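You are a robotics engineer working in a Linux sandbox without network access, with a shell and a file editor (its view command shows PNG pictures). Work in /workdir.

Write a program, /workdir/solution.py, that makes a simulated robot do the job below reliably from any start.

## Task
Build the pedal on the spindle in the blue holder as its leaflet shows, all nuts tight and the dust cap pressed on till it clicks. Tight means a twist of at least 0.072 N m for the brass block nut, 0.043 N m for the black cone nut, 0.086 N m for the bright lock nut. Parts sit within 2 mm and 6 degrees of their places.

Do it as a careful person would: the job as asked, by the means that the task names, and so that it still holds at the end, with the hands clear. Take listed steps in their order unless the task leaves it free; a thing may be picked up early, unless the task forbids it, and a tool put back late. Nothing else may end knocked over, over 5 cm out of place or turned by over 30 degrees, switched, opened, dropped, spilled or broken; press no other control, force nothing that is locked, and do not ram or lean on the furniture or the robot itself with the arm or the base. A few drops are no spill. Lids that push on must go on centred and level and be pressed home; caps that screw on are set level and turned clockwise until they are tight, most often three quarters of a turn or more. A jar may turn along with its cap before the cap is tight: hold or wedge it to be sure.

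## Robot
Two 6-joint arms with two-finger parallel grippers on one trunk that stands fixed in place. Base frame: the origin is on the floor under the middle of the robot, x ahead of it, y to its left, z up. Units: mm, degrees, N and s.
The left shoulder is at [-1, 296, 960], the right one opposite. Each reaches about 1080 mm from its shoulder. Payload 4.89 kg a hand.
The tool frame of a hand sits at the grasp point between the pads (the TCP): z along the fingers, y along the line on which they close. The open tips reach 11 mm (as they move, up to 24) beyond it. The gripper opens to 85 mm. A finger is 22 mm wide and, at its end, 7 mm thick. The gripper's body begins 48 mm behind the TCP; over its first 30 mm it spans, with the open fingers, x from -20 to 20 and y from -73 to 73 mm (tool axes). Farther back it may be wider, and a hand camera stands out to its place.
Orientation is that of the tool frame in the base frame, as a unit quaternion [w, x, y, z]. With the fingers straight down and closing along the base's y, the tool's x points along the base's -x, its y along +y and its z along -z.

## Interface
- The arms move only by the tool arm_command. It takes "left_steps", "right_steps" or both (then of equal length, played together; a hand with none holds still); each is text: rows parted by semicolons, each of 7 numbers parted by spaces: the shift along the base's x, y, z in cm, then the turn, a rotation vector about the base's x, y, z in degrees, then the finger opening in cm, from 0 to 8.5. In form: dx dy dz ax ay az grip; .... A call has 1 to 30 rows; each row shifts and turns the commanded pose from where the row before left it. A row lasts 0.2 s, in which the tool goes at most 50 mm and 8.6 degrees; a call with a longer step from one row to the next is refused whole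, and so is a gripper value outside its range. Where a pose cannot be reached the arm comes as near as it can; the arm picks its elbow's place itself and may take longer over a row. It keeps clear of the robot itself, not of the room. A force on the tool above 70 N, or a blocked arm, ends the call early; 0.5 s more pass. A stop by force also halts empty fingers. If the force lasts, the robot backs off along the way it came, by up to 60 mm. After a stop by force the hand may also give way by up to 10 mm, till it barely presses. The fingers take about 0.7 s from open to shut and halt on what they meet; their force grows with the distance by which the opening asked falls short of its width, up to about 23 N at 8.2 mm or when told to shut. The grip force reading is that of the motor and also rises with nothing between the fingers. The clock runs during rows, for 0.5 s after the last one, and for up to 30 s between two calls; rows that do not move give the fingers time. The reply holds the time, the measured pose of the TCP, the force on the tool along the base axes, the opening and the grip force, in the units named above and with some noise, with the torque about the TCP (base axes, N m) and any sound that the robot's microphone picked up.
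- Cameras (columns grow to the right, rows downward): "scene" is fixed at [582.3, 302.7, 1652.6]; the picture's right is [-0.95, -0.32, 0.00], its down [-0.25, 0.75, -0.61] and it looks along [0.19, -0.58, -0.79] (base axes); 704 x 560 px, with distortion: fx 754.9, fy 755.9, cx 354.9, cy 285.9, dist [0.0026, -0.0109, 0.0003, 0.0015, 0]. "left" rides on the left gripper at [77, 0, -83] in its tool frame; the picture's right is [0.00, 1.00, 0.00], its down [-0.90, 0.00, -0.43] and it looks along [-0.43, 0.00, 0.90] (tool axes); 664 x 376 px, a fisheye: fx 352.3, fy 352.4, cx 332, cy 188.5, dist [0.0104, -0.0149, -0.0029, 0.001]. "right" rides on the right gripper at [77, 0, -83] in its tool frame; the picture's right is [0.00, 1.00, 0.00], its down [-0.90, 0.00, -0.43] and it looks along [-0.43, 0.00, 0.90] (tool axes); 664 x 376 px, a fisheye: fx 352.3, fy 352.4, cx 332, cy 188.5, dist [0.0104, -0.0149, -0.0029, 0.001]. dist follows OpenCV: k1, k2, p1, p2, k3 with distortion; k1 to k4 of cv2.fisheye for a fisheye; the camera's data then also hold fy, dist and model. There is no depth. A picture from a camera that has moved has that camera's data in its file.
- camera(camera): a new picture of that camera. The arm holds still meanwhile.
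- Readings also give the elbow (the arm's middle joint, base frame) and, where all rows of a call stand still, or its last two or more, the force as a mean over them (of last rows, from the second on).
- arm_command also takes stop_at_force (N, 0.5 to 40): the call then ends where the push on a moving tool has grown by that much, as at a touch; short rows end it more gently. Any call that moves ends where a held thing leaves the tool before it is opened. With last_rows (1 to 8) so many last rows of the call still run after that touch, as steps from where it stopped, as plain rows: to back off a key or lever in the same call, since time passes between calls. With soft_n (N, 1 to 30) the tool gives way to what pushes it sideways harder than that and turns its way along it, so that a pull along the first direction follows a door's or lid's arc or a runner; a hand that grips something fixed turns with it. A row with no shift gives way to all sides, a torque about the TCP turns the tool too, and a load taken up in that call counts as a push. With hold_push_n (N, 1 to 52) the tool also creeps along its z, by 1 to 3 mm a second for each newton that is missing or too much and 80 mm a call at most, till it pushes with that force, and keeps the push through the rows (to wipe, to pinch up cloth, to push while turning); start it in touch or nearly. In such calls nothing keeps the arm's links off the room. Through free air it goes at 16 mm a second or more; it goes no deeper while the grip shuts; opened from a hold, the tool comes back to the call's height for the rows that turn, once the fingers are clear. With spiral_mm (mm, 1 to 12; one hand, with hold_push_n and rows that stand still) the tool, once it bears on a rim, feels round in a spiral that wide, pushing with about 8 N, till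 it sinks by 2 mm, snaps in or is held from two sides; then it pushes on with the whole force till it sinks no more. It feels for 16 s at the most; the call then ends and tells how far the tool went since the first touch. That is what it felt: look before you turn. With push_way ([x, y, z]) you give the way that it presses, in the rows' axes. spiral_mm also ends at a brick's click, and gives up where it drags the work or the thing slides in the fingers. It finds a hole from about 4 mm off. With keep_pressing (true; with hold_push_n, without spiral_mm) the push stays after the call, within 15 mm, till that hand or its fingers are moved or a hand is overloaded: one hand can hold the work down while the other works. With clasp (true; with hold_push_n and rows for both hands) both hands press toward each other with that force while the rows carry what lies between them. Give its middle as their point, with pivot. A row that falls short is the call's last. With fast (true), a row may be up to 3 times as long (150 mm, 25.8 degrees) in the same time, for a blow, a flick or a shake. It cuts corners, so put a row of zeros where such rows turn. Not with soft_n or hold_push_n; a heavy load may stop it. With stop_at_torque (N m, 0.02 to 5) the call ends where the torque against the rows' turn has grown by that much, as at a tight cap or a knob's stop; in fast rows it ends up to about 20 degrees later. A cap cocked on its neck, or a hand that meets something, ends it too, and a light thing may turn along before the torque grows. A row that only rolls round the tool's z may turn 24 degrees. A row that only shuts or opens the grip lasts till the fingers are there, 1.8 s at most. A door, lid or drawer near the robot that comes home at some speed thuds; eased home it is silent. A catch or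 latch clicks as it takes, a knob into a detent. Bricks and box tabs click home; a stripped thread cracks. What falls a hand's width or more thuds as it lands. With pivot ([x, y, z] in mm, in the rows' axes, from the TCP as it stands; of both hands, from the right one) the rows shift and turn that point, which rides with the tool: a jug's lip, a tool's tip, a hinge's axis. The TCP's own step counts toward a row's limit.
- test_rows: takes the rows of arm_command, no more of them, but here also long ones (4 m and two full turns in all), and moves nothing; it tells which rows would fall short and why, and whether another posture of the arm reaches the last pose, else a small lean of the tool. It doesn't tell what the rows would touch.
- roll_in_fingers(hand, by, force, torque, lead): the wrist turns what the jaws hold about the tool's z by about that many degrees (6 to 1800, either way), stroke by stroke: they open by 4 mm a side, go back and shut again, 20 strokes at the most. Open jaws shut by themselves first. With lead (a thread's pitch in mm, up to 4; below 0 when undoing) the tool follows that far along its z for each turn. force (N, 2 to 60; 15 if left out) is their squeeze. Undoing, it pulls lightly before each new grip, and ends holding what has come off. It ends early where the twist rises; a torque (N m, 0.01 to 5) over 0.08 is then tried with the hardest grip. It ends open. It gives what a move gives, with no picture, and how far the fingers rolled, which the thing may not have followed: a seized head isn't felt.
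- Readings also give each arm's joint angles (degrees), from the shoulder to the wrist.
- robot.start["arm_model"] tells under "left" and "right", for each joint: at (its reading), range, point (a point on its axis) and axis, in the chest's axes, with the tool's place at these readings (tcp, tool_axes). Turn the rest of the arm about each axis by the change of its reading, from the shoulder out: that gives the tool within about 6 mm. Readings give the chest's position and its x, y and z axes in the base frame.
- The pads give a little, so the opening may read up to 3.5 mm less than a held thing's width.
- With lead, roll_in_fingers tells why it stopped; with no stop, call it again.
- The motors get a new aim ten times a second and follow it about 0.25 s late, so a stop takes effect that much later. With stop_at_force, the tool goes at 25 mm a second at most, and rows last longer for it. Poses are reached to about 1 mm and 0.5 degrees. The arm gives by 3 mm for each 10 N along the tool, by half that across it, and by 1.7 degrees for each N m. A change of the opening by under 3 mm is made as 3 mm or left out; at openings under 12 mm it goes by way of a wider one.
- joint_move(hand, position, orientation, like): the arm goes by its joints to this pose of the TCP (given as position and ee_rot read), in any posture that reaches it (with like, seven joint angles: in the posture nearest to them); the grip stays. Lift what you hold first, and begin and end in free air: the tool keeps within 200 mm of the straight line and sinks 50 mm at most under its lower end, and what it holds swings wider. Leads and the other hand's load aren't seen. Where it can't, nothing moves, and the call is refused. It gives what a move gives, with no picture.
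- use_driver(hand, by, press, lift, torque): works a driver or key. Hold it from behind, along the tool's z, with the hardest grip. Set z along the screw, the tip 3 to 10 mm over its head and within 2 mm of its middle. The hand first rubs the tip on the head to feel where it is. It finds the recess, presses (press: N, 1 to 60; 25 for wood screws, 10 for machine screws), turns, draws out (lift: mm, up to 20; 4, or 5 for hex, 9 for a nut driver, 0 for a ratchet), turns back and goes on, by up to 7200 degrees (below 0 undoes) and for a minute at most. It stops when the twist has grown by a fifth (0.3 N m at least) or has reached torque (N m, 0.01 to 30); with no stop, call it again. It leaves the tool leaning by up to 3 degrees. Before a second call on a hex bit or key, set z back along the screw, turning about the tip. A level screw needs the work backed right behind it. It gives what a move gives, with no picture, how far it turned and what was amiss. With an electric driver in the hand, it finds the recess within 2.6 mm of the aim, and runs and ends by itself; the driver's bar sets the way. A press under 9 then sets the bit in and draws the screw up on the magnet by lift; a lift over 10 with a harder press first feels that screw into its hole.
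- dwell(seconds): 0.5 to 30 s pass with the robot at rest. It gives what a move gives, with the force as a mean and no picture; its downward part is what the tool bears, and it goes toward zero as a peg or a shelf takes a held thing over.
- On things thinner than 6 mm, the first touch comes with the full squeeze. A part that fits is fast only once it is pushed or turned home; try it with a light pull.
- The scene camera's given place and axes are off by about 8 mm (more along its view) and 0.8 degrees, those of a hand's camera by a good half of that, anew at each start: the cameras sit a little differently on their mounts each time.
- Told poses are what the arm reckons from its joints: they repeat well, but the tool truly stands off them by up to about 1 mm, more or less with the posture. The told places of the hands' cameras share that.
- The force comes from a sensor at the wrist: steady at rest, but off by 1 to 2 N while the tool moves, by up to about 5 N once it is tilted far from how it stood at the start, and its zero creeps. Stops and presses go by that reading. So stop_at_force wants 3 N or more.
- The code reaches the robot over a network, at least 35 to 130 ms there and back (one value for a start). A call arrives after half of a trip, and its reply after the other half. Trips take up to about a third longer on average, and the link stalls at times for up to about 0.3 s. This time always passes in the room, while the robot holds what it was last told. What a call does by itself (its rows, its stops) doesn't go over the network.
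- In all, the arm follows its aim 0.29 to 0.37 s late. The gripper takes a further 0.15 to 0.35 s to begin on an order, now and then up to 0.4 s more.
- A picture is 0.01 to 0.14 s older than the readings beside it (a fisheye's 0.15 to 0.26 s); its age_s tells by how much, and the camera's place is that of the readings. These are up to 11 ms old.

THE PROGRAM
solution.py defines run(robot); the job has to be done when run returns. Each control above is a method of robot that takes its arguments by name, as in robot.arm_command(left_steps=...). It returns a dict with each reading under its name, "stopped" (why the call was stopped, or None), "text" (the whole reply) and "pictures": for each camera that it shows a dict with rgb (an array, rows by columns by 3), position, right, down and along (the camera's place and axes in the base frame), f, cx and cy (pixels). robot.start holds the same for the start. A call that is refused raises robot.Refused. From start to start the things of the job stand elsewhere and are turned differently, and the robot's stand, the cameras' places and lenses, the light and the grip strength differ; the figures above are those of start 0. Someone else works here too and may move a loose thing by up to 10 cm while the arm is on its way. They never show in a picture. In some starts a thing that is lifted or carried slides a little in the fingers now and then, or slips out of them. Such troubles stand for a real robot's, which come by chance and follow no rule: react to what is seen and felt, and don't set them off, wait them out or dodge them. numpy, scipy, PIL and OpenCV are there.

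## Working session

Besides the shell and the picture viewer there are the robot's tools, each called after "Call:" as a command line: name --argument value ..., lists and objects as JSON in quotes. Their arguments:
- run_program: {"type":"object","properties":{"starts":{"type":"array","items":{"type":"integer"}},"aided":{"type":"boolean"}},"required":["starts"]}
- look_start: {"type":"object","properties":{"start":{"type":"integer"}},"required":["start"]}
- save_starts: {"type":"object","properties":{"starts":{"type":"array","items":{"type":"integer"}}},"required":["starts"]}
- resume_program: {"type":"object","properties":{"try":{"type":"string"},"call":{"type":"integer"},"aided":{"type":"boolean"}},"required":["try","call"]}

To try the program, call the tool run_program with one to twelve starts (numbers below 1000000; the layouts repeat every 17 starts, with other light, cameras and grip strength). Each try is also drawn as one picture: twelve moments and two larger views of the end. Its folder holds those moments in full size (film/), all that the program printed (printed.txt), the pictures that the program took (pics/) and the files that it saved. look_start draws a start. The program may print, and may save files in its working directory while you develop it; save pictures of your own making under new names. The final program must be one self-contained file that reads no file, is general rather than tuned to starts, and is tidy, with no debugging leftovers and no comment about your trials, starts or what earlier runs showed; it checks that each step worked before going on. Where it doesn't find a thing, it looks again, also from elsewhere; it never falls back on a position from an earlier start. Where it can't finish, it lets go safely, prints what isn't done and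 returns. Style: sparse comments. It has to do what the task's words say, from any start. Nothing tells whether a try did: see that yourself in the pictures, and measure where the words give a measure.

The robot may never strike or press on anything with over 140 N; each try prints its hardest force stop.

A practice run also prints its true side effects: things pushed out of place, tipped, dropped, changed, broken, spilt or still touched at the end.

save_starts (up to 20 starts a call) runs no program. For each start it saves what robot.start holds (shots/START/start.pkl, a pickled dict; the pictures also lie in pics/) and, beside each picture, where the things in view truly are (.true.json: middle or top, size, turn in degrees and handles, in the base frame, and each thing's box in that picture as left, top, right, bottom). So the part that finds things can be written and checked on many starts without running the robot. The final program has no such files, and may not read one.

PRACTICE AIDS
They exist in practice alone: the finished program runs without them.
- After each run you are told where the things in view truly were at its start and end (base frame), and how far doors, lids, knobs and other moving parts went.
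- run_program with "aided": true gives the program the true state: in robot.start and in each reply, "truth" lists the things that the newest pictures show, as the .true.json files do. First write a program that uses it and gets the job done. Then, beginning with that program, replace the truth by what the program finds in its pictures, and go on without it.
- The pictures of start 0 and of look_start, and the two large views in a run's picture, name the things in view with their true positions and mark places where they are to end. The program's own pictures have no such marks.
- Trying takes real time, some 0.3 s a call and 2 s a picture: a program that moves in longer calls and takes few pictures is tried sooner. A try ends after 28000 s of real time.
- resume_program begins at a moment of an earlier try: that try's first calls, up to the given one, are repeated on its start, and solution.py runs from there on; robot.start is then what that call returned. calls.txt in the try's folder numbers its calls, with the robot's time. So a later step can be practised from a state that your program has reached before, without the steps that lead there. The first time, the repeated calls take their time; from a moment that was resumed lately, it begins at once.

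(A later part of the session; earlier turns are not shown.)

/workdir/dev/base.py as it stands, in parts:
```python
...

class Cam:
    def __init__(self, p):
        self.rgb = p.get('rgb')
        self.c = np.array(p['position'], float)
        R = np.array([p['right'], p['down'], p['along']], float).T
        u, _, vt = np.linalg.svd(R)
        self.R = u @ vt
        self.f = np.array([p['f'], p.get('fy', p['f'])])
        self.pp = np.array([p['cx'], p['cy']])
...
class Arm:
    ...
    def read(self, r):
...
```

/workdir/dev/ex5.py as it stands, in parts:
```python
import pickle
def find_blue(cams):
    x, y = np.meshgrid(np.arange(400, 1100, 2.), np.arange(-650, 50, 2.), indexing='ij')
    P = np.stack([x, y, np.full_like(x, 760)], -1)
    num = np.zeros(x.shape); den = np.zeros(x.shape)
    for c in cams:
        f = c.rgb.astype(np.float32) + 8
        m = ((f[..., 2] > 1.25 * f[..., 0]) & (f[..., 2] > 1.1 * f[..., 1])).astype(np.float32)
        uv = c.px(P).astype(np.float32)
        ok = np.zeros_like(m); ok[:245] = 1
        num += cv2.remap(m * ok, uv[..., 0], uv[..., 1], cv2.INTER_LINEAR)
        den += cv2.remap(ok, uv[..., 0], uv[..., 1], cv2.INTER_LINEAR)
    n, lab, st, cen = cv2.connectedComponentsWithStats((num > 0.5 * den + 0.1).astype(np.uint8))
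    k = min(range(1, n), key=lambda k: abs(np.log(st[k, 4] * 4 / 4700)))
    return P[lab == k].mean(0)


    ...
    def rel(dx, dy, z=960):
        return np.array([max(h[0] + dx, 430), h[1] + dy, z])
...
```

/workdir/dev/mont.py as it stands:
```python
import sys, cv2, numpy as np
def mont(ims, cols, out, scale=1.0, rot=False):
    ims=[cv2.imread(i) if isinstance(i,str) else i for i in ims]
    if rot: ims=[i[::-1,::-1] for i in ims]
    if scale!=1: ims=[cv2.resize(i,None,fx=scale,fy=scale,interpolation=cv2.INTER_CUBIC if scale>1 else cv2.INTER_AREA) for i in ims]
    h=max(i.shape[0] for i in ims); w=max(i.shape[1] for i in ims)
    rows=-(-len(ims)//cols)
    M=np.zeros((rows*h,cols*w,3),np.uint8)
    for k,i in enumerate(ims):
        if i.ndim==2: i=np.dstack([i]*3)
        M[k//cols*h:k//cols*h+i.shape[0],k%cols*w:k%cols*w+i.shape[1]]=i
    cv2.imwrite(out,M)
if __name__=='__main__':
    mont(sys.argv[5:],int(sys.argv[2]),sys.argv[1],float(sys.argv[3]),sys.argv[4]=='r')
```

Call:
run_program --starts '[0,1,4,5,8,13,14,15,16]'

```text
start 0: the program crashed; ended at 4 s after 3 calls; force stops 0; side effects: none; picture: runs/007_start0/film.png
truly, at the start (base frame, mm): dust seal middle [774.0, -515.0, 759.0], turned -77.0 degrees; ball cage middle [760.0, -451.0, 759.0], turned -77.0 degrees; ball cage middle [867.0, -360.0, 759.0], turned -77.0 degrees; pedal cup middle [836.0, -500.0, 762.0], turned -77.0 degrees; pedal cup middle [821.0, -437.0, 758.0], turned -77.0 degrees; pedal cage frame middle [932.0, -219.0, 790.0], turned -145.0 degrees; chrome barrel middle [769.0, -149.0, 792.0], turned -94.0 degrees; tread block middle [992.0, -8.0, 781.0], turned -93.0 degrees; tread block middle [989.0, -118.0, 762.0], turned -5.0 degrees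; outer end plate middle [846.0, -57.0, 759.0], turned -94.0 degrees; spindle washer middle [896.0, -486.0, 758.0], turned -77.0 degrees; brass block nut middle [724.0, -18.0, 761.0], turned -94.0 degrees; brass block nut middle [719.0, -78.0, 761.0], turned -94.0 degrees; black cone nut middle [881.0, -423.0, 761.0], turned -77.0 degrees; bright lock nut middle [957.0, -462.0, 760.0], turned -77.0 degrees; black dust cap middle [717.0, -261.0, 752.0], turned -77.0 degrees
truly, at the end (base frame, mm): dust seal middle [774.0, -515.0, 759.0], turned -77.0 degrees; ball cage middle [760.0, -451.0, 759.0], turned -77.0 degrees; ball cage middle [867.0, -360.0, 759.0], turned -77.0 degrees; pedal cup middle [836.0, -500.0, 762.0], turned -77.0 degrees; pedal cup middle [821.0, -437.0, 758.0], turned -77.0 degrees; pedal cage frame middle [932.0, -219.0, 790.0], turned -145.0 degrees; chrome barrel middle [769.0, -149.0, 792.0], turned -94.0 degrees; tread block middle [992.0, -8.0, 781.0], turned -93.0 degrees; tread block middle [989.0, -118.0, 762.0], turned -5.0 degrees; outer end plate middle [846.0, -57.0, 759.0], turned -94.0 degrees; spindle washer middle [896.0, -486.0, 758.0], turned -77.0 degrees; brass block nut middle [724.0, -18.0, 761.0], turned -94.0 degrees; brass block nut middle [719.0, -78.0, 761.0], turned -94.0 degrees; black cone nut middle [881.0, -423.0, 761.0], turned -77.0 degrees; bright lock nut middle [957.0, -462.0, 760.0], turned -77.0 degrees; black dust cap middle [717.0, -261.0, 752.0], turned -77.0 degrees
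Traceback (most recent call last):
  File "solution.py", line 149, in run
    cams = [shot([480, -250, 1120], 0, 15), shot([620, -330, 1120], 0, 5), shot([620, -170, 1120], -40, 5)]
            ~~~~^^^^^^^^^^^^^^^^^^^^^^^^^^
  File "solution.py", line 146, in shot
    a.read(r)
    ~~~~~~^^^
  File "solution.py", line 81, in read
    self.p = np.array(r[s + '_position'], float)
                      ~^^^^^^^^^^^^^^^^^
KeyError: 'right_position'

start 1: the program crashed; ended at 5 s after 3 calls; force stops 0; side effects: none; picture: runs/007_start1/film.png
truly, at the start (base frame, mm): dust seal middle [460.0, -609.0, 759.0], turned -95.0 degrees; ball cage middle [466.0, -544.0, 759.0], turned -95.0 degrees; ball cage middle [595.0, -490.0, 759.0], turned -95.0 degrees; pedal cup middle [523.0, -614.0, 762.0], turned -95.0 degrees; pedal cup middle [528.0, -549.0, 758.0], turned -95.0 degrees; pedal cage frame middle [744.0, -386.0, 790.0], turned -127.0 degrees; chrome barrel middle [635.0, -255.0, 792.0], turned -98.0 degrees; tread block middle [835.0, -397.0, 781.0], turned -145.0 degrees; tread block middle [729.0, -364.0, 754.0], turned -37.0 degrees; outer end plate middle [718.0, -169.0, 759.0], turned -98.0 degrees; spindle washer middle [585.0, -619.0, 758.0], turned -95.0 degrees; brass block nut middle [598.0, -121.0, 761.0], turned -98.0 degrees; brass block nut middle [590.0, -181.0, 761.0], turned -98.0 degrees; black cone nut middle [590.0, -554.0, 761.0], turned -95.0 degrees; bright lock nut middle [651.0, -614.0, 760.0], turned -95.0 degrees; black dust cap middle [678.0, -140.0, 761.0], turned 67.0 degrees
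truly, at the end (base frame, mm): dust seal middle [460.0, -609.0, 759.0], turned -95.0 degrees; ball cage middle [466.0, -544.0, 759.0], turned -95.0 degrees; ball cage middle [595.0, -490.0, 759.0], turned -95.0 degrees; pedal cup middle [523.0, -614.0, 762.0], turned -95.0 degrees; pedal cup middle [528.0, -549.0, 758.0], turned -95.0 degrees; pedal cage frame middle [744.0, -386.0, 790.0], turned -127.0 degrees; chrome barrel middle [635.0, -255.0, 792.0], turned -98.0 degrees; tread block middle [835.0, -397.0, 781.0], turned -145.0 degrees; tread block middle [729.0, -364.0, 754.0], turned -37.0 degrees; outer end plate middle [718.0, -169.0, 759.0], turned -98.0 degrees; spindle washer middle [585.0, -619.0, 758.0], turned -95.0 degrees; brass block nut middle [598.0, -121.0, 761.0], turned -98.0 degrees; brass block nut middle [590.0, -181.0, 761.0], turned -98.0 degrees; black cone nut middle [590.0, -554.0, 761.0], turned -95.0 degrees; bright lock nut middle [651.0, -614.0, 760.0], turned -95.0 degrees; black dust cap middle [678.0, -140.0, 761.0], turned 67.0 degrees
Traceback (most recent call last):
  File "solution.py", line 149, in run
    cams = [shot([480, -250, 1120], 0, 15), shot([620, -330, 1120], 0, 5), shot([620, -170, 1120], -40, 5)]
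            ~~~~^^^^^^^^^^^^^^^^^^^^^^^^^^
  File "solution.py", line 146, in shot
    a.read(r)
    ~~~~~~^^^
  File "solution.py", line 81, in read
    self.p = np.array(r[s + '_position'], float)
                      ~^^^^^^^^^^^^^^^^^
KeyError: 'right_position'

start 4: the program crashed; ended at 4 s after 3 calls; force stops 0; side effects: none; picture: runs/007_start4/film.png
truly, at the start (base frame, mm): dust seal middle [691.0, -578.0, 759.0], turned -81.0 degrees; ball cage middle [681.0, -514.0, 759.0], turned -81.0 degrees; ball cage middle [794.0, -429.0, 759.0], turned -81.0 degrees; pedal cup middle [753.0, -568.0, 762.0], turned -81.0 degrees; pedal cup middle [743.0, -503.0, 758.0], turned -81.0 degrees; pedal cage frame middle [747.0, -191.0, 753.0], turned -3.0 degrees; chrome barrel middle [741.0, -207.0, 792.0], turned -92.0 degrees; tread block middle [593.0, -115.0, 781.0], turned -94.0 degrees; tread block middle [872.0, -63.0, 790.0], turned 103.0 degrees; outer end plate middle [814.0, -112.0, 759.0], turned -92.0 degrees; spindle washer middle [815.0, -558.0, 758.0], turned -81.0 degrees; brass block nut middle [690.0, -78.0, 761.0], turned -92.0 degrees; brass block nut middle [688.0, -138.0, 761.0], turned -92.0 degrees; black cone nut middle [804.0, -494.0, 761.0], turned -81.0 degrees; bright lock nut middle [877.0, -537.0, 760.0], turned -81.0 degrees; black dust cap middle [844.0, -332.0, 752.0], turned -53.0 degrees
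truly, at the end (base frame, mm): dust seal middle [691.0, -578.0, 759.0], turned -81.0 degrees; ball cage middle [681.0, -514.0, 759.0], turned -81.0 degrees; ball cage middle [794.0, -429.0, 759.0], turned -81.0 degrees; pedal cup middle [753.0, -568.0, 762.0], turned -81.0 degrees; pedal cup middle [743.0, -503.0, 758.0], turned -81.0 degrees; pedal cage frame middle [747.0, -191.0, 753.0], turned -3.0 degrees; chrome barrel middle [741.0, -207.0, 792.0], turned -92.0 degrees; tread block middle [593.0, -115.0, 781.0], turned -94.0 degrees; tread block middle [872.0, -63.0, 790.0], turned 103.0 degrees; outer end plate middle [814.0, -112.0, 759.0], turned -92.0 degrees; spindle washer middle [815.0, -558.0, 758.0], turned -81.0 degrees; brass block nut middle [690.0, -78.0, 761.0], turned -92.0 degrees; brass block nut middle [688.0, -138.0, 761.0], turned -92.0 degrees; black cone nut middle [804.0, -494.0, 761.0], turned -81.0 degrees; bright lock nut middle [877.0, -537.0, 760.0], turned -81.0 degrees; black dust cap middle [844.0, -332.0, 752.0], turned -53.0 degrees
Traceback (most recent call last):
  File "solution.py", line 149, in run
    cams = [shot([480, -250, 1120], 0, 15), shot([620, -330, 1120], 0, 5), shot([620, -170, 1120], -40, 5)]
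            ~~~~^^^^^^^^^^^^^^^^^^^^^^^^^^
  File "solution.py", line 146, in shot
    a.read(r)
    ~~~~~~^^^
  File "solution.py", line 81, in read
    self.p = np.array(r[s + '_position'], float)
                      ~^^^^^^^^^^^^^^^^^
KeyError: 'right_position'

start 5: the program crashed; ended at 5 s after 3 calls; force stops 0; side effects: none; picture: runs/007_start5/film.png
truly, at the start (base frame, mm): dust seal middle [621.0, -572.0, 759.0], turned -90.0 degrees; ball cage middle [621.0, -507.0, 759.0], turned -90.0 degrees; ball cage middle [746.0, -443.0, 759.0], turned -90.0 degrees; pedal cup middle [684.0, -572.0, 762.0], turned -90.0 degrees; pedal cup middle [684.0, -507.0, 758.0], turned -90.0 degrees; pedal cage frame middle [849.0, -161.0, 770.0], turned -85.0 degrees; chrome barrel middle [623.0, -195.0, 792.0], turned -91.0 degrees; tread block middle [600.0, -244.0, 751.0], turned -9.0 degrees; tread block middle [844.0, -254.0, 781.0], turned 152.0 degrees; outer end plate middle [696.0, -100.0, 759.0], turned -91.0 degrees; spindle washer middle [746.0, -573.0, 758.0], turned -90.0 degrees; brass block nut middle [571.0, -67.0, 761.0], turned -91.0 degrees; brass block nut middle [570.0, -127.0, 761.0], turned -91.0 degrees; black cone nut middle [746.0, -508.0, 761.0], turned -90.0 degrees; bright lock nut middle [811.0, -563.0, 760.0], turned -90.0 degrees; black dust cap middle [573.0, -362.0, 752.0], turned -161.0 degrees
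truly, at the end (base frame, mm): dust seal middle [621.0, -572.0, 759.0], turned -90.0 degrees; ball cage middle [621.0, -507.0, 759.0], turned -90.0 degrees; ball cage middle [746.0, -443.0, 759.0], turned -90.0 degrees; pedal cup middle [684.0, -572.0, 762.0], turned -90.0 degrees; pedal cup middle [684.0, -507.0, 758.0], turned -90.0 degrees; pedal cage frame middle [849.0, -161.0, 770.0], turned -85.0 degrees; chrome barrel middle [623.0, -195.0, 792.0], turned -91.0 degrees; tread block middle [600.0, -244.0, 751.0], turned -9.0 degrees; tread block middle [844.0, -254.0, 781.0], turned 152.0 degrees; outer end plate middle [696.0, -100.0, 759.0], turned -91.0 degrees; spindle washer middle [746.0, -573.0, 758.0], turned -90.0 degrees; brass block nut middle [571.0, -67.0, 761.0], turned -91.0 degrees; brass block nut middle [570.0, -127.0, 761.0], turned -91.0 degrees; black cone nut middle [746.0, -508.0, 761.0], turned -90.0 degrees; bright lock nut middle [811.0, -563.0, 760.0], turned -90.0 degrees; black dust cap middle [573.0, -362.0, 752.0], turned -161.0 degrees
Traceback (most recent call last):
  File "solution.py", line 149, in run
    cams = [shot([480, -250, 1120], 0, 15), shot([620, -330, 1120], 0, 5), shot([620, -170, 1120], -40, 5)]
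            ~~~~^^^^^^^^^^^^^^^^^^^^^^^^^^
  File "solution.py", line 146, in shot
    a.read(r)
    ~~~~~~^^^
  File "solution.py", line 81, in read
    self.p = np.array(r[s + '_position'], float)
                      ~^^^^^^^^^^^^^^^^^
KeyError: 'right_position'

start 8: the program crashed; ended at 5 s after 3 calls; force stops 0; side effects: none; picture: runs/007_start8/film.png
truly, at the start (base frame, mm): dust seal middle [634.0, -627.0, 759.0], turned -77.0 degrees; ball cage middle [619.0, -563.0, 759.0], turned -77.0 degrees; ball cage middle [726.0, -472.0, 759.0], turned -77.0 degrees; pedal cup middle [695.0, -613.0, 762.0], turned -77.0 degrees; pedal cup middle [680.0, -549.0, 758.0], turned -77.0 degrees; pedal cage frame middle [679.0, -301.0, 764.0], turned -128.0 degrees; chrome barrel middle [701.0, -246.0, 792.0], turned -90.0 degrees; tread block middle [837.0, -318.0, 781.0], turned -170.0 degrees; tread block middle [936.0, -104.0, 752.0], turned -81.0 degrees; outer end plate middle [772.0, -150.0, 759.0], turned -90.0 degrees; spindle washer middle [755.0, -599.0, 758.0], turned -77.0 degrees; brass block nut middle [647.0, -119.0, 761.0], turned -90.0 degrees; brass block nut middle [646.0, -179.0, 761.0], turned -90.0 degrees; black cone nut middle [741.0, -535.0, 761.0], turned -77.0 degrees; bright lock nut middle [816.0, -575.0, 760.0], turned -77.0 degrees; black dust cap middle [770.0, -274.0, 761.0], turned -164.0 degrees
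truly, at the end (base frame, mm): dust seal middle [634.0, -627.0, 759.0], turned -77.0 degrees; ball cage middle [619.0, -563.0, 759.0], turned -77.0 degrees; ball cage middle [726.0, -472.0, 759.0], turned -77.0 degrees; pedal cup middle [695.0, -613.0, 762.0], turned -77.0 degrees; pedal cup middle [680.0, -549.0, 758.0], turned -77.0 degrees; pedal cage frame middle [679.0, -301.0, 764.0], turned -128.0 degrees; chrome barrel middle [701.0, -246.0, 792.0], turned -90.0 degrees; tread block middle [837.0, -318.0, 781.0], turned -170.0 degrees; tread block middle [936.0, -104.0, 752.0], turned -81.0 degrees; outer end plate middle [772.0, -150.0, 759.0], turned -90.0 degrees; spindle washer middle [755.0, -599.0, 758.0], turned -77.0 degrees; brass block nut middle [647.0, -119.0, 761.0], turned -90.0 degrees; brass block nut middle [646.0, -179.0, 761.0], turned -90.0 degrees; black cone nut middle [741.0, -535.0, 761.0], turned -77.0 degrees; bright lock nut middle [816.0, -575.0, 760.0], turned -77.0 degrees; black dust cap middle [770.0, -274.0, 761.0], turned -164.0 degrees
Traceback (most recent call last):
  File "solution.py", line 149, in run
    cams = [shot([480, -250, 1120], 0, 15), shot([620, -330, 1120], 0, 5), shot([620, -170, 1120], -40, 5)]
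            ~~~~^^^^^^^^^^^^^^^^^^^^^^^^^^
  File "solution.py", line 146, in shot
    a.read(r)
    ~~~~~~^^^
  File "solution.py", line 81, in read
    self.p = np.array(r[s + '_position'], float)
                      ~^^^^^^^^^^^^^^^^^
KeyError: 'right_position'

start 13: the program crashed; ended at 5 s after 3 calls; force stops 0; side effects: none; picture: runs/007_start13/film.png
truly, at the start (base frame, mm): dust seal middle [517.0, -509.0, 759.0], turned -92.0 degrees; ball cage middle [519.0, -444.0, 759.0], turned -92.0 degrees; ball cage middle [646.0, -382.0, 759.0], turned -92.0 degrees; pedal cup middle [580.0, -510.0, 762.0], turned -92.0 degrees; pedal cup middle [582.0, -446.0, 758.0], turned -92.0 degrees; pedal cage frame middle [837.0, -91.0, 753.0], turned -102.0 degrees; chrome barrel middle [627.0, -153.0, 792.0], turned -85.0 degrees; tread block middle [460.0, -10.0, 781.0], turned -80.0 degrees; tread block middle [488.0, -146.0, 752.0], turned 75.0 degrees; outer end plate middle [688.0, -50.0, 759.0], turned -85.0 degrees; spindle washer middle [642.0, -512.0, 758.0], turned -92.0 degrees; brass block nut middle [561.0, -31.0, 761.0], turned -85.0 degrees; brass block nut middle [567.0, -91.0, 761.0], turned -85.0 degrees; black cone nut middle [644.0, -447.0, 761.0], turned -92.0 degrees; bright lock nut middle [708.0, -504.0, 760.0], turned -92.0 degrees; black dust cap middle [760.0, -276.0, 752.0], turned 125.0 degrees
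truly, at the end (base frame, mm): dust seal middle [517.0, -509.0, 759.0], turned -92.0 degrees; ball cage middle [519.0, -444.0, 759.0], turned -92.0 degrees; ball cage middle [646.0, -382.0, 759.0], turned -92.0 degrees; pedal cup middle [580.0, -510.0, 762.0], turned -92.0 degrees; pedal cup middle [582.0, -446.0, 758.0], turned -92.0 degrees; pedal cage frame middle [837.0, -91.0, 753.0], turned -102.0 degrees; chrome barrel middle [627.0, -153.0, 792.0], turned -85.0 degrees; tread block middle [460.0, -10.0, 781.0], turned -80.0 degrees; tread block middle [488.0, -146.0, 752.0], turned 75.0 degrees; outer end plate middle [688.0, -50.0, 759.0], turned -85.0 degrees; spindle washer middle [642.0, -512.0, 758.0], turned -92.0 degrees; brass block nut middle [561.0, -31.0, 761.0], turned -85.0 degrees; brass block nut middle [567.0, -91.0, 761.0], turned -85.0 degrees; black cone nut middle [644.0, -447.0, 761.0], turned -92.0 degrees; bright lock nut middle [708.0, -504.0, 760.0], turned -92.0 degrees; black dust cap middle [760.0, -276.0, 752.0], turned 125.0 degrees
Traceback (most recent call last):
  File "solution.py", line 149, in run
    cams = [shot([480, -250, 1120], 0, 15), shot([620, -330, 1120], 0, 5), shot([620, -170, 1120], -40, 5)]
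            ~~~~^^^^^^^^^^^^^^^^^^^^^^^^^^
  File "solution.py", line 146, in shot
    a.read(r)
    ~~~~~~^^^
  File "solution.py", line 81, in read
    self.p = np.array(r[s + '_position'], float)
                      ~^^^^^^^^^^^^^^^^^
KeyError: 'right_position'

start 14: the program crashed; ended at 5 s after 3 calls; force stops 0; side effects: none; picture: runs/007_start14/film.png
truly, at the start (base frame, mm): dust seal middle [566.0, -582.0, 759.0], turned -102.0 degrees; ball cage middle [580.0, -518.0, 759.0], turned -102.0 degrees; ball cage middle [716.0, -480.0, 759.0], turned -102.0 degrees; pedal cup middle [628.0, -595.0, 762.0], turned -102.0 degrees; pedal cup middle [642.0, -531.0, 758.0], turned -102.0 degrees; pedal cage frame middle [550.0, -380.0, 751.0], turned -109.0 degrees; chrome barrel middle [540.0, -299.0, 792.0], turned -69.0 degrees; tread block middle [774.0, -337.0, 781.0], turned 45.0 degrees; tread block middle [359.0, -217.0, 751.0], turned -88.0 degrees; outer end plate middle [570.0, -183.0, 759.0], turned -69.0 degrees; spindle washer middle [689.0, -607.0, 758.0], turned -102.0 degrees; brass block nut middle [443.0, -200.0, 761.0], turned -69.0 degrees; brass block nut middle [464.0, -256.0, 761.0], turned -69.0 degrees; black cone nut middle [702.0, -544.0, 761.0], turned -102.0 degrees; bright lock nut middle [754.0, -611.0, 760.0], turned -102.0 degrees; black dust cap middle [763.0, -386.0, 752.0], turned 74.0 degrees
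truly, at the end (base frame, mm): dust seal middle [566.0, -582.0, 759.0], turned -102.0 degrees; ball cage middle [580.0, -518.0, 759.0], turned -102.0 degrees; ball cage middle [716.0, -480.0, 759.0], turned -102.0 degrees; pedal cup middle [628.0, -595.0, 762.0], turned -102.0 degrees; pedal cup middle [642.0, -531.0, 758.0], turned -102.0 degrees; pedal cage frame middle [550.0, -380.0, 751.0], turned -109.0 degrees; chrome barrel middle [540.0, -299.0, 792.0], turned -69.0 degrees; tread block middle [774.0, -337.0, 781.0], turned 45.0 degrees; tread block middle [359.0, -217.0, 751.0], turned -88.0 degrees; outer end plate middle [570.0, -183.0, 759.0], turned -69.0 degrees; spindle washer middle [689.0, -607.0, 758.0], turned -102.0 degrees; brass block nut middle [443.0, -200.0, 761.0], turned -69.0 degrees; brass block nut middle [464.0, -256.0, 761.0], turned -69.0 degrees; black cone nut middle [702.0, -544.0, 761.0], turned -102.0 degrees; bright lock nut middle [754.0, -611.0, 760.0], turned -102.0 degrees; black dust cap middle [763.0, -386.0, 752.0], turned 74.0 degrees
Traceback (most recent call last):
  File "solution.py", line 149, in run
    cams = [shot([480, -250, 1120], 0, 15), shot([620, -330, 1120], 0, 5), shot([620, -170, 1120], -40, 5)]
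            ~~~~^^^^^^^^^^^^^^^^^^^^^^^^^^
  File "solution.py", line 146, in shot
    a.read(r)
    ~~~~~~^^^
  File "solution.py", line 81, in read
    self.p = np.array(r[s + '_position'], float)
                      ~^^^^^^^^^^^^^^^^^
KeyError: 'right_position'

start 15: the program crashed; ended at 4 s after 3 calls; force stops 0; side effects: none; picture: runs/007_start15/film.png
truly, at the start (base frame, mm): dust seal middle [676.0, -518.0, 759.0], turned -96.0 degrees; ball cage middle [683.0, -453.0, 759.0], turned -96.0 degrees; ball cage middle [814.0, -401.0, 759.0], turned -96.0 degrees; pedal cup middle [739.0, -524.0, 762.0], turned -96.0 degrees; pedal cup middle [745.0, -460.0, 758.0], turned -96.0 degrees; pedal cage frame middle [772.0, -292.0, 790.0], turned -69.0 degrees; chrome barrel middle [793.0, -151.0, 792.0], turned -88.0 degrees; tread block middle [1012.0, -107.0, 779.0], turned -176.0 degrees; tread block middle [663.0, -157.0, 781.0], turned 178.0 degrees; outer end plate middle [860.0, -52.0, 759.0], turned -88.0 degrees; spindle washer middle [800.0, -531.0, 758.0], turned -96.0 degrees; brass block nut middle [734.0, -26.0, 761.0], turned -88.0 degrees; brass block nut middle [736.0, -86.0, 761.0], turned -88.0 degrees; black cone nut middle [807.0, -466.0, 761.0], turned -96.0 degrees; bright lock nut middle [866.0, -527.0, 760.0], turned -96.0 degrees; black dust cap middle [884.0, -203.0, 753.0], turned -4.0 degrees
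truly, at the end (base frame, mm): dust seal middle [676.0, -518.0, 759.0], turned -96.0 degrees; ball cage middle [683.0, -453.0, 759.0], turned -96.0 degrees; ball cage middle [814.0, -401.0, 759.0], turned -96.0 degrees; pedal cup middle [739.0, -524.0, 762.0], turned -96.0 degrees; pedal cup middle [745.0, -460.0, 758.0], turned -96.0 degrees; pedal cage frame middle [772.0, -292.0, 790.0], turned -69.0 degrees; chrome barrel middle [793.0, -151.0, 792.0], turned -88.0 degrees; tread block middle [1012.0, -107.0, 779.0], turned -176.0 degrees; tread block middle [663.0, -157.0, 781.0], turned 178.0 degrees; outer end plate middle [860.0, -52.0, 759.0], turned -88.0 degrees; spindle washer middle [800.0, -531.0, 758.0], turned -96.0 degrees; brass block nut middle [734.0, -26.0, 761.0], turned -88.0 degrees; brass block nut middle [736.0, -86.0, 761.0], turned -88.0 degrees; black cone nut middle [807.0, -466.0, 761.0], turned -96.0 degrees; bright lock nut middle [866.0, -527.0, 760.0], turned -96.0 degrees; black dust cap middle [884.0, -203.0, 753.0], turned -4.0 degrees
Traceback (most recent call last):
  File "solution.py", line 149, in run
    cams = [shot([480, -250, 1120], 0, 15), shot([620, -330, 1120], 0, 5), shot([620, -170, 1120], -40, 5)]
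            ~~~~^^^^^^^^^^^^^^^^^^^^^^^^^^
  File "solution.py", line 146, in shot
    a.read(r)
    ~~~~~~^^^
  File "solution.py", line 81, in read
    self.p = np.array(r[s + '_position'], float)
                      ~^^^^^^^^^^^^^^^^^
KeyError: 'right_position'

start 16: the program crashed; ended at 5 s after 3 calls; force stops 0; side effects: none; picture: runs/007_start16/film.png
truly, at the start (base frame, mm): dust seal middle [536.0, -561.0, 759.0], turned -110.0 degrees; ball cage middle [558.0, -500.0, 759.0], turned -110.0 degrees; ball cage middle [698.0, -482.0, 759.0], turned -110.0 degrees; pedal cup middle [595.0, -583.0, 762.0], turned -110.0 degrees; pedal cup middle [617.0, -522.0, 758.0], turned -110.0 degrees; pedal cage frame middle [873.0, -274.0, 751.0], turned 172.0 degrees; chrome barrel middle [695.0, -252.0, 792.0], turned -90.0 degrees; tread block middle [585.0, -267.0, 781.0], turned -8.0 degrees; tread block middle [855.0, -397.0, 781.0], turned -131.0 degrees; outer end plate middle [765.0, -155.0, 759.0], turned -90.0 degrees; spindle washer middle [653.0, -604.0, 758.0], turned -110.0 degrees; brass block nut middle [640.0, -125.0, 761.0], turned -90.0 degrees; brass block nut middle [640.0, -185.0, 761.0], turned -90.0 degrees; black cone nut middle [675.0, -543.0, 761.0], turned -110.0 degrees; bright lock nut middle [717.0, -617.0, 760.0], turned -110.0 degrees; black dust cap middle [828.0, -327.0, 752.0], turned 80.0 degrees
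truly, at the end (base frame, mm): dust seal middle [536.0, -561.0, 759.0], turned -110.0 degrees; ball cage middle [558.0, -500.0, 759.0], turned -110.0 degrees; ball cage middle [698.0, -482.0, 759.0], turned -110.0 degrees; pedal cup middle [595.0, -583.0, 762.0], turned -110.0 degrees; pedal cup middle [617.0, -522.0, 758.0], turned -110.0 degrees; pedal cage frame middle [873.0, -274.0, 751.0], turned 172.0 degrees; chrome barrel middle [695.0, -252.0, 792.0], turned -90.0 degrees; tread block middle [585.0, -267.0, 781.0], turned -8.0 degrees; tread block middle [855.0, -397.0, 781.0], turned -131.0 degrees; outer end plate middle [765.0, -155.0, 759.0], turned -90.0 degrees; spindle washer middle [653.0, -604.0, 758.0], turned -110.0 degrees; brass block nut middle [640.0, -125.0, 761.0], turned -90.0 degrees; brass block nut middle [640.0, -185.0, 761.0], turned -90.0 degrees; black cone nut middle [675.0, -543.0, 761.0], turned -110.0 degrees; bright lock nut middle [717.0, -617.0, 760.0], turned -110.0 degrees; black dust cap middle [828.0, -327.0, 752.0], turned 80.0 degrees
Traceback (most recent call last):
  File "solution.py", line 149, in run
    cams = [shot([480, -250, 1120], 0, 15), shot([620, -330, 1120], 0, 5), shot([620, -170, 1120], -40, 5)]
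            ~~~~^^^^^^^^^^^^^^^^^^^^^^^^^^
  File "solution.py", line 146, in shot
    a.read(r)
    ~~~~~~^^^
  File "solution.py", line 81, in read
    self.p = np.array(r[s + '_position'], float)
                      ~^^^^^^^^^^^^^^^^^
KeyError: 'right_position'
```

```bash
ls /workdir/runs
```

```text
002_start0
003_start0
004_start0
006_start0
007_start0
007_start1
007_start13
007_start14
007_start15
007_start16
007_start4
007_start5
007_start8
```

```bash
cd /workdir/dev
sed -i '/^        a.read(r)$/d' ex5.py; cat base.py ex5.py > ../solution.py; rm -rf ../runs/007_*
```

```text
(no output)
```

Call:
run_program --starts '[14]'

```text
start 14: the program ran to its end; ended at 51 s after 51 calls; force stops 0; side effects: none; picture: runs/008_start14/film.png
truly, at the start (base frame, mm): dust seal middle [566.0, -582.0, 759.0], turned -102.0 degrees; ball cage middle [580.0, -518.0, 759.0], turned -102.0 degrees; ball cage middle [716.0, -480.0, 759.0], turned -102.0 degrees; pedal cup middle [628.0, -595.0, 762.0], turned -102.0 degrees; pedal cup middle [642.0, -531.0, 758.0], turned -102.0 degrees; pedal cage frame middle [550.0, -380.0, 751.0], turned -109.0 degrees; chrome barrel middle [540.0, -299.0, 792.0], turned -69.0 degrees; tread block middle [774.0, -337.0, 781.0], turned 45.0 degrees; tread block middle [359.0, -217.0, 751.0], turned -88.0 degrees; outer end plate middle [570.0, -183.0, 759.0], turned -69.0 degrees; spindle washer middle [689.0, -607.0, 758.0], turned -102.0 degrees; brass block nut middle [443.0, -200.0, 761.0], turned -69.0 degrees; brass block nut middle [464.0, -256.0, 761.0], turned -69.0 degrees; black cone nut middle [702.0, -544.0, 761.0], turned -102.0 degrees; bright lock nut middle [754.0, -611.0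, 760.0], turned -102.0 degrees; black dust cap middle [763.0, -386.0, 752.0], turned 74.0 degrees
truly, at the end (base frame, mm): dust seal middle [566.0, -582.0, 759.0], turned -102.0 degrees; ball cage middle [580.0, -518.0, 759.0], turned -102.0 degrees; ball cage middle [716.0, -480.0, 759.0], turned -102.0 degrees; pedal cup middle [628.0, -595.0, 762.0], turned -102.0 degrees; pedal cup middle [642.0, -531.0, 758.0], turned -102.0 degrees; pedal cage frame middle [550.0, -380.0, 751.0], turned -109.0 degrees; chrome barrel middle [540.0, -299.0, 792.0], turned -69.0 degrees; tread block middle [774.0, -337.0, 781.0], turned 45.0 degrees; tread block middle [359.0, -217.0, 751.0], turned -88.0 degrees; outer end plate middle [570.0, -183.0, 759.0], turned -69.0 degrees; spindle washer middle [689.0, -607.0, 758.0], turned -102.0 degrees; brass block nut middle [443.0, -200.0, 761.0], turned -69.0 degrees; brass block nut middle [464.0, -256.0, 761.0], turned -69.0 degrees; black cone nut middle [702.0, -544.0, 761.0], turned -102.0 degrees; bright lock nut middle [754.0, -611.0, 760.0], turned -102.0 degrees; black dust cap middle [763.0, -386.0, 752.0], turned 74.0 degrees
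short [ 526.99832776 -333.72073579  960.        ] [ 527.1 -280.2  960.6] None
short [ 706.99832776 -333.72073579  960.        ] [ 528.2 -279.7  960.3] None
short [ 686.99832776 -483.72073579  960.        ] [ 528.1 -279.6  960.4] None
short [ 526.99832776 -483.72073579  960.        ] [ 529.  -278.8  960.5] None
[ 667. -364.  760.]
```

```bash
cd /workdir; R=$(ls -d runs/* | tail -1); python3 dev/mont.py pics/m.png 5 0.58 r $(ls $R/pics/*right.png | tail -n 25)
```

```text
(no output)
```

View /workdir/pics/m.png

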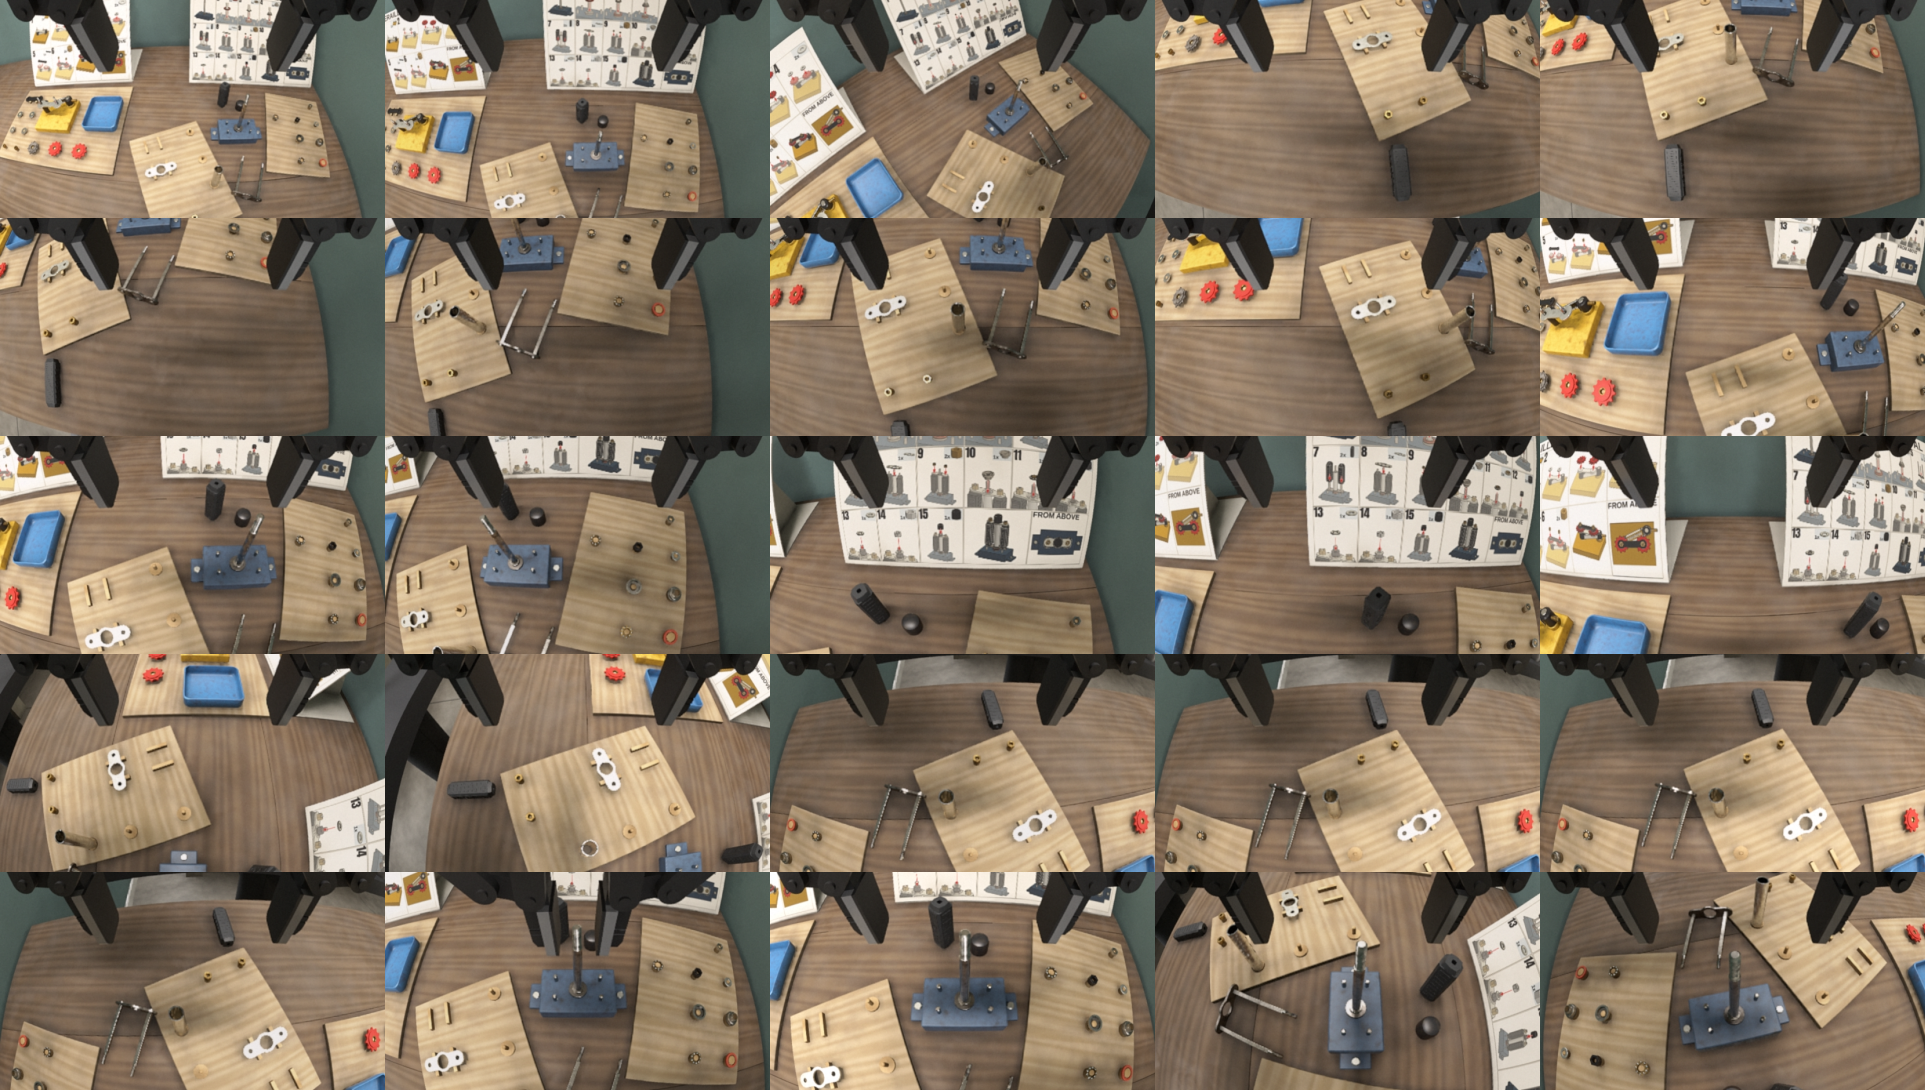

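```bash
cd /workdir/dev; cat > p0_head.py <<'EOF'
"""Builds the rubber-block pedal on the spindle in the blue holder, with the right arm and its hand camera."""
import itertools

import cv2
import numpy as np
from scipy import ndimage
from scipy.optimize import least_squares
from scipy.spatial.transform import Rotation as Rot

X, Y, Z = np.eye(3)
DOWN = np.diag([-1.0, 1.0, -1.0])


class Failed(Exception):
    """A step could not be done."""


# ---------------------------------------------------------------- geometry

def unit(v):
    v = np.asarray(v, float)
    return v / (np.linalg.norm(v, axis=-1, keepdims=True) + 1e-12)


def norm(v):
    return np.linalg.norm(v, axis=-1)


def turn(degrees):
    return Rot.from_rotvec(np.asarray(degrees, float), degrees=True).as_matrix()


def turn_of(R):
    return Rot.from_matrix(R).as_rotvec(degrees=True)


def rz(degrees):
    return turn(Z * degrees)


def wrap(angle, period=360.0):
    return (angle + period / 2) % period - period / 2


def bearing(v):
    return np.degrees(np.arctan2(v[..., 1], v[..., 0]))


def angle_between(a, b):
    return np.degrees(np.arccos(np.clip(np.sum(unit(a) * unit(b), -1), -1, 1)))


def swing(a, b):
    """The shortest rotation that takes direction a to direction b."""
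    axis = np.cross(a, b)
    if norm(axis) < 1e-9:
        axis = np.cross(a, X if abs(a[0]) < 0.9 else Y)
    return turn(unit(axis) * angle_between(a, b))


def pose(p=(0, 0, 0), R=np.eye(3)):
    T = np.eye(4)
    T[:3, :3], T[:3, 3] = R, p
    return T


def inv(T):
    return pose(-T[:3, :3].T @ T[:3, 3], T[:3, :3].T)


def place(T, P):
    return np.asarray(P, float) @ T[:3, :3].T + T[:3, 3]


def shifted(T, d):
    return pose(T[:3, 3] + d, T[:3, :3])


def hand_rot(yaw=0.0, pitch=0.0):
    """Fingers down, the camera looking toward yaw; pitch tips the fingers that way."""
    return rz(yaw) @ turn(-Y * pitch) @ DOWN


def grid(*axes):
    return np.stack(np.meshgrid(*axes, indexing='ij'), -1)


def sample(image, uv):
    """Bilinear values of an image at pixel places of any shape; zero outside."""
    flat = np.asarray(uv, np.float32).reshape(-1, 2)
    width = min(max(len(flat), 1), 4096)
    padded = np.concatenate([flat, np.zeros((-len(flat) % width if len(flat) else 1, 2), np.float32)])
    out = cv2.remap(image, padded.reshape(-1, width, 2), None, cv2.INTER_LINEAR)
    return out.reshape((-1,) + image.shape[2:])[:len(flat)].reshape(np.shape(uv)[:-1] + image.shape[2:])


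EOF
cat > p1_arm.py <<'EOF'
# ---------------------------------------------------------------- the arm

class Kinematics:
    """Closed-form joint angles and link places of a six-joint arm, elbow up."""

    def __init__(self, start, side):
        model = start['arm_model'][side]
        chest = pose(start['chest position'], np.array(start['chest axes']).T)
        base, shoulder, _, elbow, wrist1, wrist2, wrist3 = place(chest, model['point'])
        across = unit(chest[:3, :3] @ model['axis'][1])
        flat = lambda v: norm(v - across * (v @ across))
        self.base = np.array([base[0], base[1], shoulder[2]])
        self.upper, self.fore = flat(elbow - shoulder), flat(wrist1 - elbow)
        self.offset = (wrist2 - base) @ across
        self.fore_offset = (wrist1 - base) @ across
        self.link = np.array(model['axis'][5]) @ (wrist2 - wrist3)
        self.hand = norm(place(chest, model['tcp']) - wrist3) + 100.0
        self.range = np.array(model['range'], float)[[0, 1, 3, 4, 5, 6]]

    def solve(self, T):
        """For tool poses (..., 4, 4): joint angles, spare reach, and the elbow and wrist places."""
        x, z = T[..., :3, 0], T[..., :3, 2]
        centre = T[..., :3, 3] - self.hand * z
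        d = centre - self.base
        q1 = np.arctan2(d[..., 1], d[..., 0]) - np.arcsin(np.clip(self.offset / norm(d[..., :2]), -1, 1))
        ahead = np.stack([np.cos(q1), np.sin(q1), 0 * q1], -1)
        across = np.cross(Z, ahead)
        back = unit(np.cross(across, z))
        wrist2 = centre + self.link * back
        r, h = np.sum((wrist2 - self.base) * ahead, -1), (wrist2 - self.base)[..., 2]
        span = np.hypot(r, h)
        bend = np.arccos(np.clip((span ** 2 - self.upper ** 2 - self.fore ** 2) / (2 * self.upper * self.fore), -1, 1))
        lean = np.arctan2(r, h) - np.arctan2(self.fore * np.sin(bend), self.upper + self.fore * np.cos(bend))
        pitch = np.arctan2(-back[..., 2], -np.sum(back * ahead, -1))
        q5 = np.arccos(np.clip(-np.sum(across * z, -1), -1, 1))
        q6 = np.arctan2(np.sum(np.cross(back, x) * z, -1), np.sum(back * x, -1))
        joints = np.degrees(np.stack([q1, lean, bend, lean + bend + pitch, q5, q6], -1))
        side = self.base + self.fore_offset * across
        elbow = side + self.upper * (np.sin(lean)[..., None] * ahead + np.cos(lean)[..., None] * Z)
        wrist1 = side + r[..., None] * ahead + h[..., None] * Z
        return joints, self.upper + self.fore - span, (elbow, wrist1, wrist2, centre, across)

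    def reaches(self, T):
        joints, spare, _ = self.solve(T)
        inside = (joints > self.range[:, 0] + 6) & (joints < self.range[:, 1] - 10)
        return (spare > 8) & inside.all(-1) & (abs(joints[..., 4] - 90) < 70)

    def path(self, A, B, step=35.0, step_turn=7.0):
        """Poses from A to B on a straight line, turning the way round that the last joint allows."""
        leans, yaws = [], []
        for T in (A, B):
            lean = swing(-Z, T[:3, 2])
            joints = self.solve(T)[0]
            guess = joints[0] - joints[5]
            leans.append(turn_of(lean))
            yaws.append(guess + wrap(bearing(-(lean.T @ T[:3, 0])) - guess))
        angle = np.hypot(norm(leans[1] - leans[0]), yaws[1] - yaws[0]) * 1.1
        count = int(max(1, np.ceil(norm(B[:3, 3] - A[:3, 3]) / step), np.ceil(angle / step_turn)))
        s = np.linspace(0, 1, count + 1)[:, None]
        out = np.tile(np.eye(4), (count + 1, 1, 1))
        out[:, :3, 3] = A[:3, 3] * (1 - s) + B[:3, 3] * s
        out[:, :3, :3] = turn(leans[0] * (1 - s) + leans[1] * s) @ turn(Z * (yaws[0] * (1 - s) + yaws[1] * s)) @ DOWN
        return out


class Arm:
    def __init__(self, robot, side):
        self.robot, self.side = robot, side
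        self.kin = Kinematics(robot.start, side)
        self.take(robot.start)
        self.grip = min(self.width, 85.0)

    def take(self, reply):
        s = self.side
        w, x, y, z = reply[s + '_ee_rot']
        self.T = pose(reply[s + '_position'], Rot.from_quat([x, y, z, w]).as_matrix())
        self.width = reply[s + '_gripper_width']
        self.squeeze = reply[s + '_grasp_force']
        self.force = np.array(reply.get(s + '_mean force', reply[s + '_wrist_force']), float)
        self.reply = reply
        return reply

    @property
    def p(self):
        return self.T[:3, 3].copy()

    @property
    def R(self):
        return self.T[:3, :3].copy()

    def rows(self, shifts, turns=None, grip=None, **options):
        """Plays rows of shifts (mm) and turns (degrees); returns why it stopped, or None."""
        if grip is not None:
            self.grip = float(np.clip(grip, 0, 85))
        shifts = np.reshape(shifts, (-1, 3))
        turns = np.zeros_like(shifts) if turns is None else np.reshape(turns, (-1, 3))
        table = np.column_stack([shifts / 10, turns, np.full(len(shifts), self.grip / 10)])
        for first in range(0, len(table), 30):
            text = '; '.join(' '.join('%.4f' % v for v in row) for row in table[first:first + 30])
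            stopped = self.take(self.robot.arm_command(**{self.side + '_steps': text}, **options))['stopped']
            if stopped:
                return stopped
        return None

    def follow(self, poses, **options):
        turns = turn_of(poses[1:, :3, :3] @ poses[:-1, :3, :3].transpose(0, 2, 1))
        return self.rows(np.diff(poses[:, :3, 3], axis=0), turns, **options)

    def line(self, T, step=35.0, **options):
        return self.follow(self.kin.path(self.T, T, step), **options)

    def fingers(self, opening):
        self.rows(np.zeros(3), grip=opening)

    def feel(self):
        self.rows(np.zeros((2, 3)))
        return self.force


EOF
cat > t_kin.py <<'EOF'
import pickle
exec(open('p0_head.py').read()); exec(open('p1_arm.py').read())
s=pickle.load(open('../shots/0/start.pkl','rb'))
k=Kinematics(s,'right'); print(vars(k))
D=pickle.load(open('../runs/008_start14/survey.pkl','rb'))
M=[]
for v in D['views'][::3]:
    T=pose(v['p'],v['R']); q,sp,_=k.solve(T); print((q-v['q'][[0,1,3,4,5,6]]).round(1),sp.round())
for v in D['views']:
    T=pose(v['p'],v['R'])
    p=v['pic']; C=pose(p['position'],np.array([p['right'],p['down'],p['along']]).T); m=inv(T)@C; M.append(np.r_[m[:3,3],turn_of(m[:3,:3])])
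print(np.mean(M,0),np.std(M,0))
EOF
python3 t_kin.py
```

```text
{'base': array([  60.068, -420.176,  960.   ]), 'upper': np.float64(425.04676130892034), 'fore': np.float64(391.9908858085591), 'offset': np.float64(134.04616468177684), 'fore_offset': np.float64(6.9880193426463695), 'link': np.float64(99.96596424000002), 'hand': np.float64(242.00003521126888), 'range': array([[-170.,  170.],
       [ -95.,  112.],
       [   2.,  164.],
       [ -66.,  273.],
       [-170.,  170.],
       [-175.,  175.]])}
[ 0.1 -0.   0.1  0.1 -4.   0. ] 356.0
[-0.  -0.  -0.1 -0.   7.   0.1] 360.0
[ 0.  -0.   0.1 -0.  -7.2 -0. ] 356.0
[ 0.  -0.  -0.1 -0.  -1.4  0. ] 266.0
[-0.  -0.1  0.1  0.1  7.6  0.1] 243.0
[0.  0.1 0.  0.  0.7 0.1] 224.0
[-0.   0.  -0.   0.  -0.8  0.1] 376.0
[ 0.   0.1 -0.1 -0.2 -0.   0. ] 297.0
[-0.   0.   0.1  0.   0.2 -0. ] 285.0
[ 76.65728816   0.78271505 -83.03435814 -19.96349289 -20.01110935
  88.39816396] [0.21931593 0.18579744 0.20464187 0.05577758 0.09162719 0.04537429]
```

```bash
cd /workdir/dev; sed -i 's/q5 = np.arccos(np.clip(-np.sum(across \* z, -1), -1, 1))/q5 = np.arccos(np.clip(np.sum(across * z, -1), -1, 1))/' p1_arm.py; python3 t_kin.py | sed -n 7,9p
cat > ex6.py <<'EOF'
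import pickle
from_base = None
def run(robot):
    a = Arm(robot, 'right')
    l = Arm(robot, 'left')
    l.line(pose([430, 330, 1150], DOWN))
    L = []
    def shot(p, yaw, pitch, g=85):
        st = a.line(pose(p, hand_rot(yaw, pitch)), grip=g)
        if st or np.linalg.norm(a.p - p) > 5:
            print('short', p, a.p, st)
        a.rows(np.zeros(3))
        r = robot.camera(camera='right')
        L.append(dict(pic=r['pictures']['right'], p=a.p, R=a.R, w=a.width))
        return Cam(r['pictures']['right'])
    cams = [shot([450, -250, 1120], 0, 10), shot([600, -330, 1120], 0, 5), shot([620, -170, 1120], -40, 5)]
    h = find_blue(cams)
    def rel(dx, dy, z=960):
        return np.array([max(h[0] + dx, 400), h[1] + dy, z])
    for dx, dy, yaw, pitch in ((-290, 220, 0, -10), (-290, 60, 0, -10), (-290, -90, 0, -10), (-150, -90, 0, -10), (-150, 60, 0, -10), (-150, 220, 0, -10),
                               (-30, 200, 0, 5), (-20, 60, 0, 0), (-20, -90, 0, 0), (70, -90, 0, 5), (70, 60, 0, 10), (70, 200, 0, 20),
                               (20, 130, 90, 0), (-140, 130, 90, 0), (-140, 60, -90, 0), (40, 60, -90, 0), (20, -110, -90, 5), (-140, -110, -90, 5)):
        shot(rel(dx, dy), yaw, pitch)
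    shot(rel(0, 0, 915), -90, 0, 85)
    shot(rel(0, 0, 915), 0, 0, 85)
    shot(rel(0, 0, 915), 90, 0, 85)
    shot(rel(-20, 0, 930), 0, 20, 20)
    pickle.dump(dict(views=L, h=h), open('survey.pkl', 'wb'))
EOF
python3 - <<'EOF'
b=open('base.py').read(); e=open('ex5.py').read()
cam=b[b.index('class Cam'):b.index('class Arm')]
open('../solution.py','w').write(open('p0_head.py').read()+open('p1_arm.py').read()+cam+e[e.index('def find_blue'):e.index('def run')]+open('ex6.py').read())
EOF
```

```text
[ 0.1 -0.   0.1  0.1  0.   0. ] 356.0
[-0.  -0.  -0.1 -0.   0.   0.1] 360.0
[ 0.  -0.   0.1 -0.   0.  -0. ] 356.0
```

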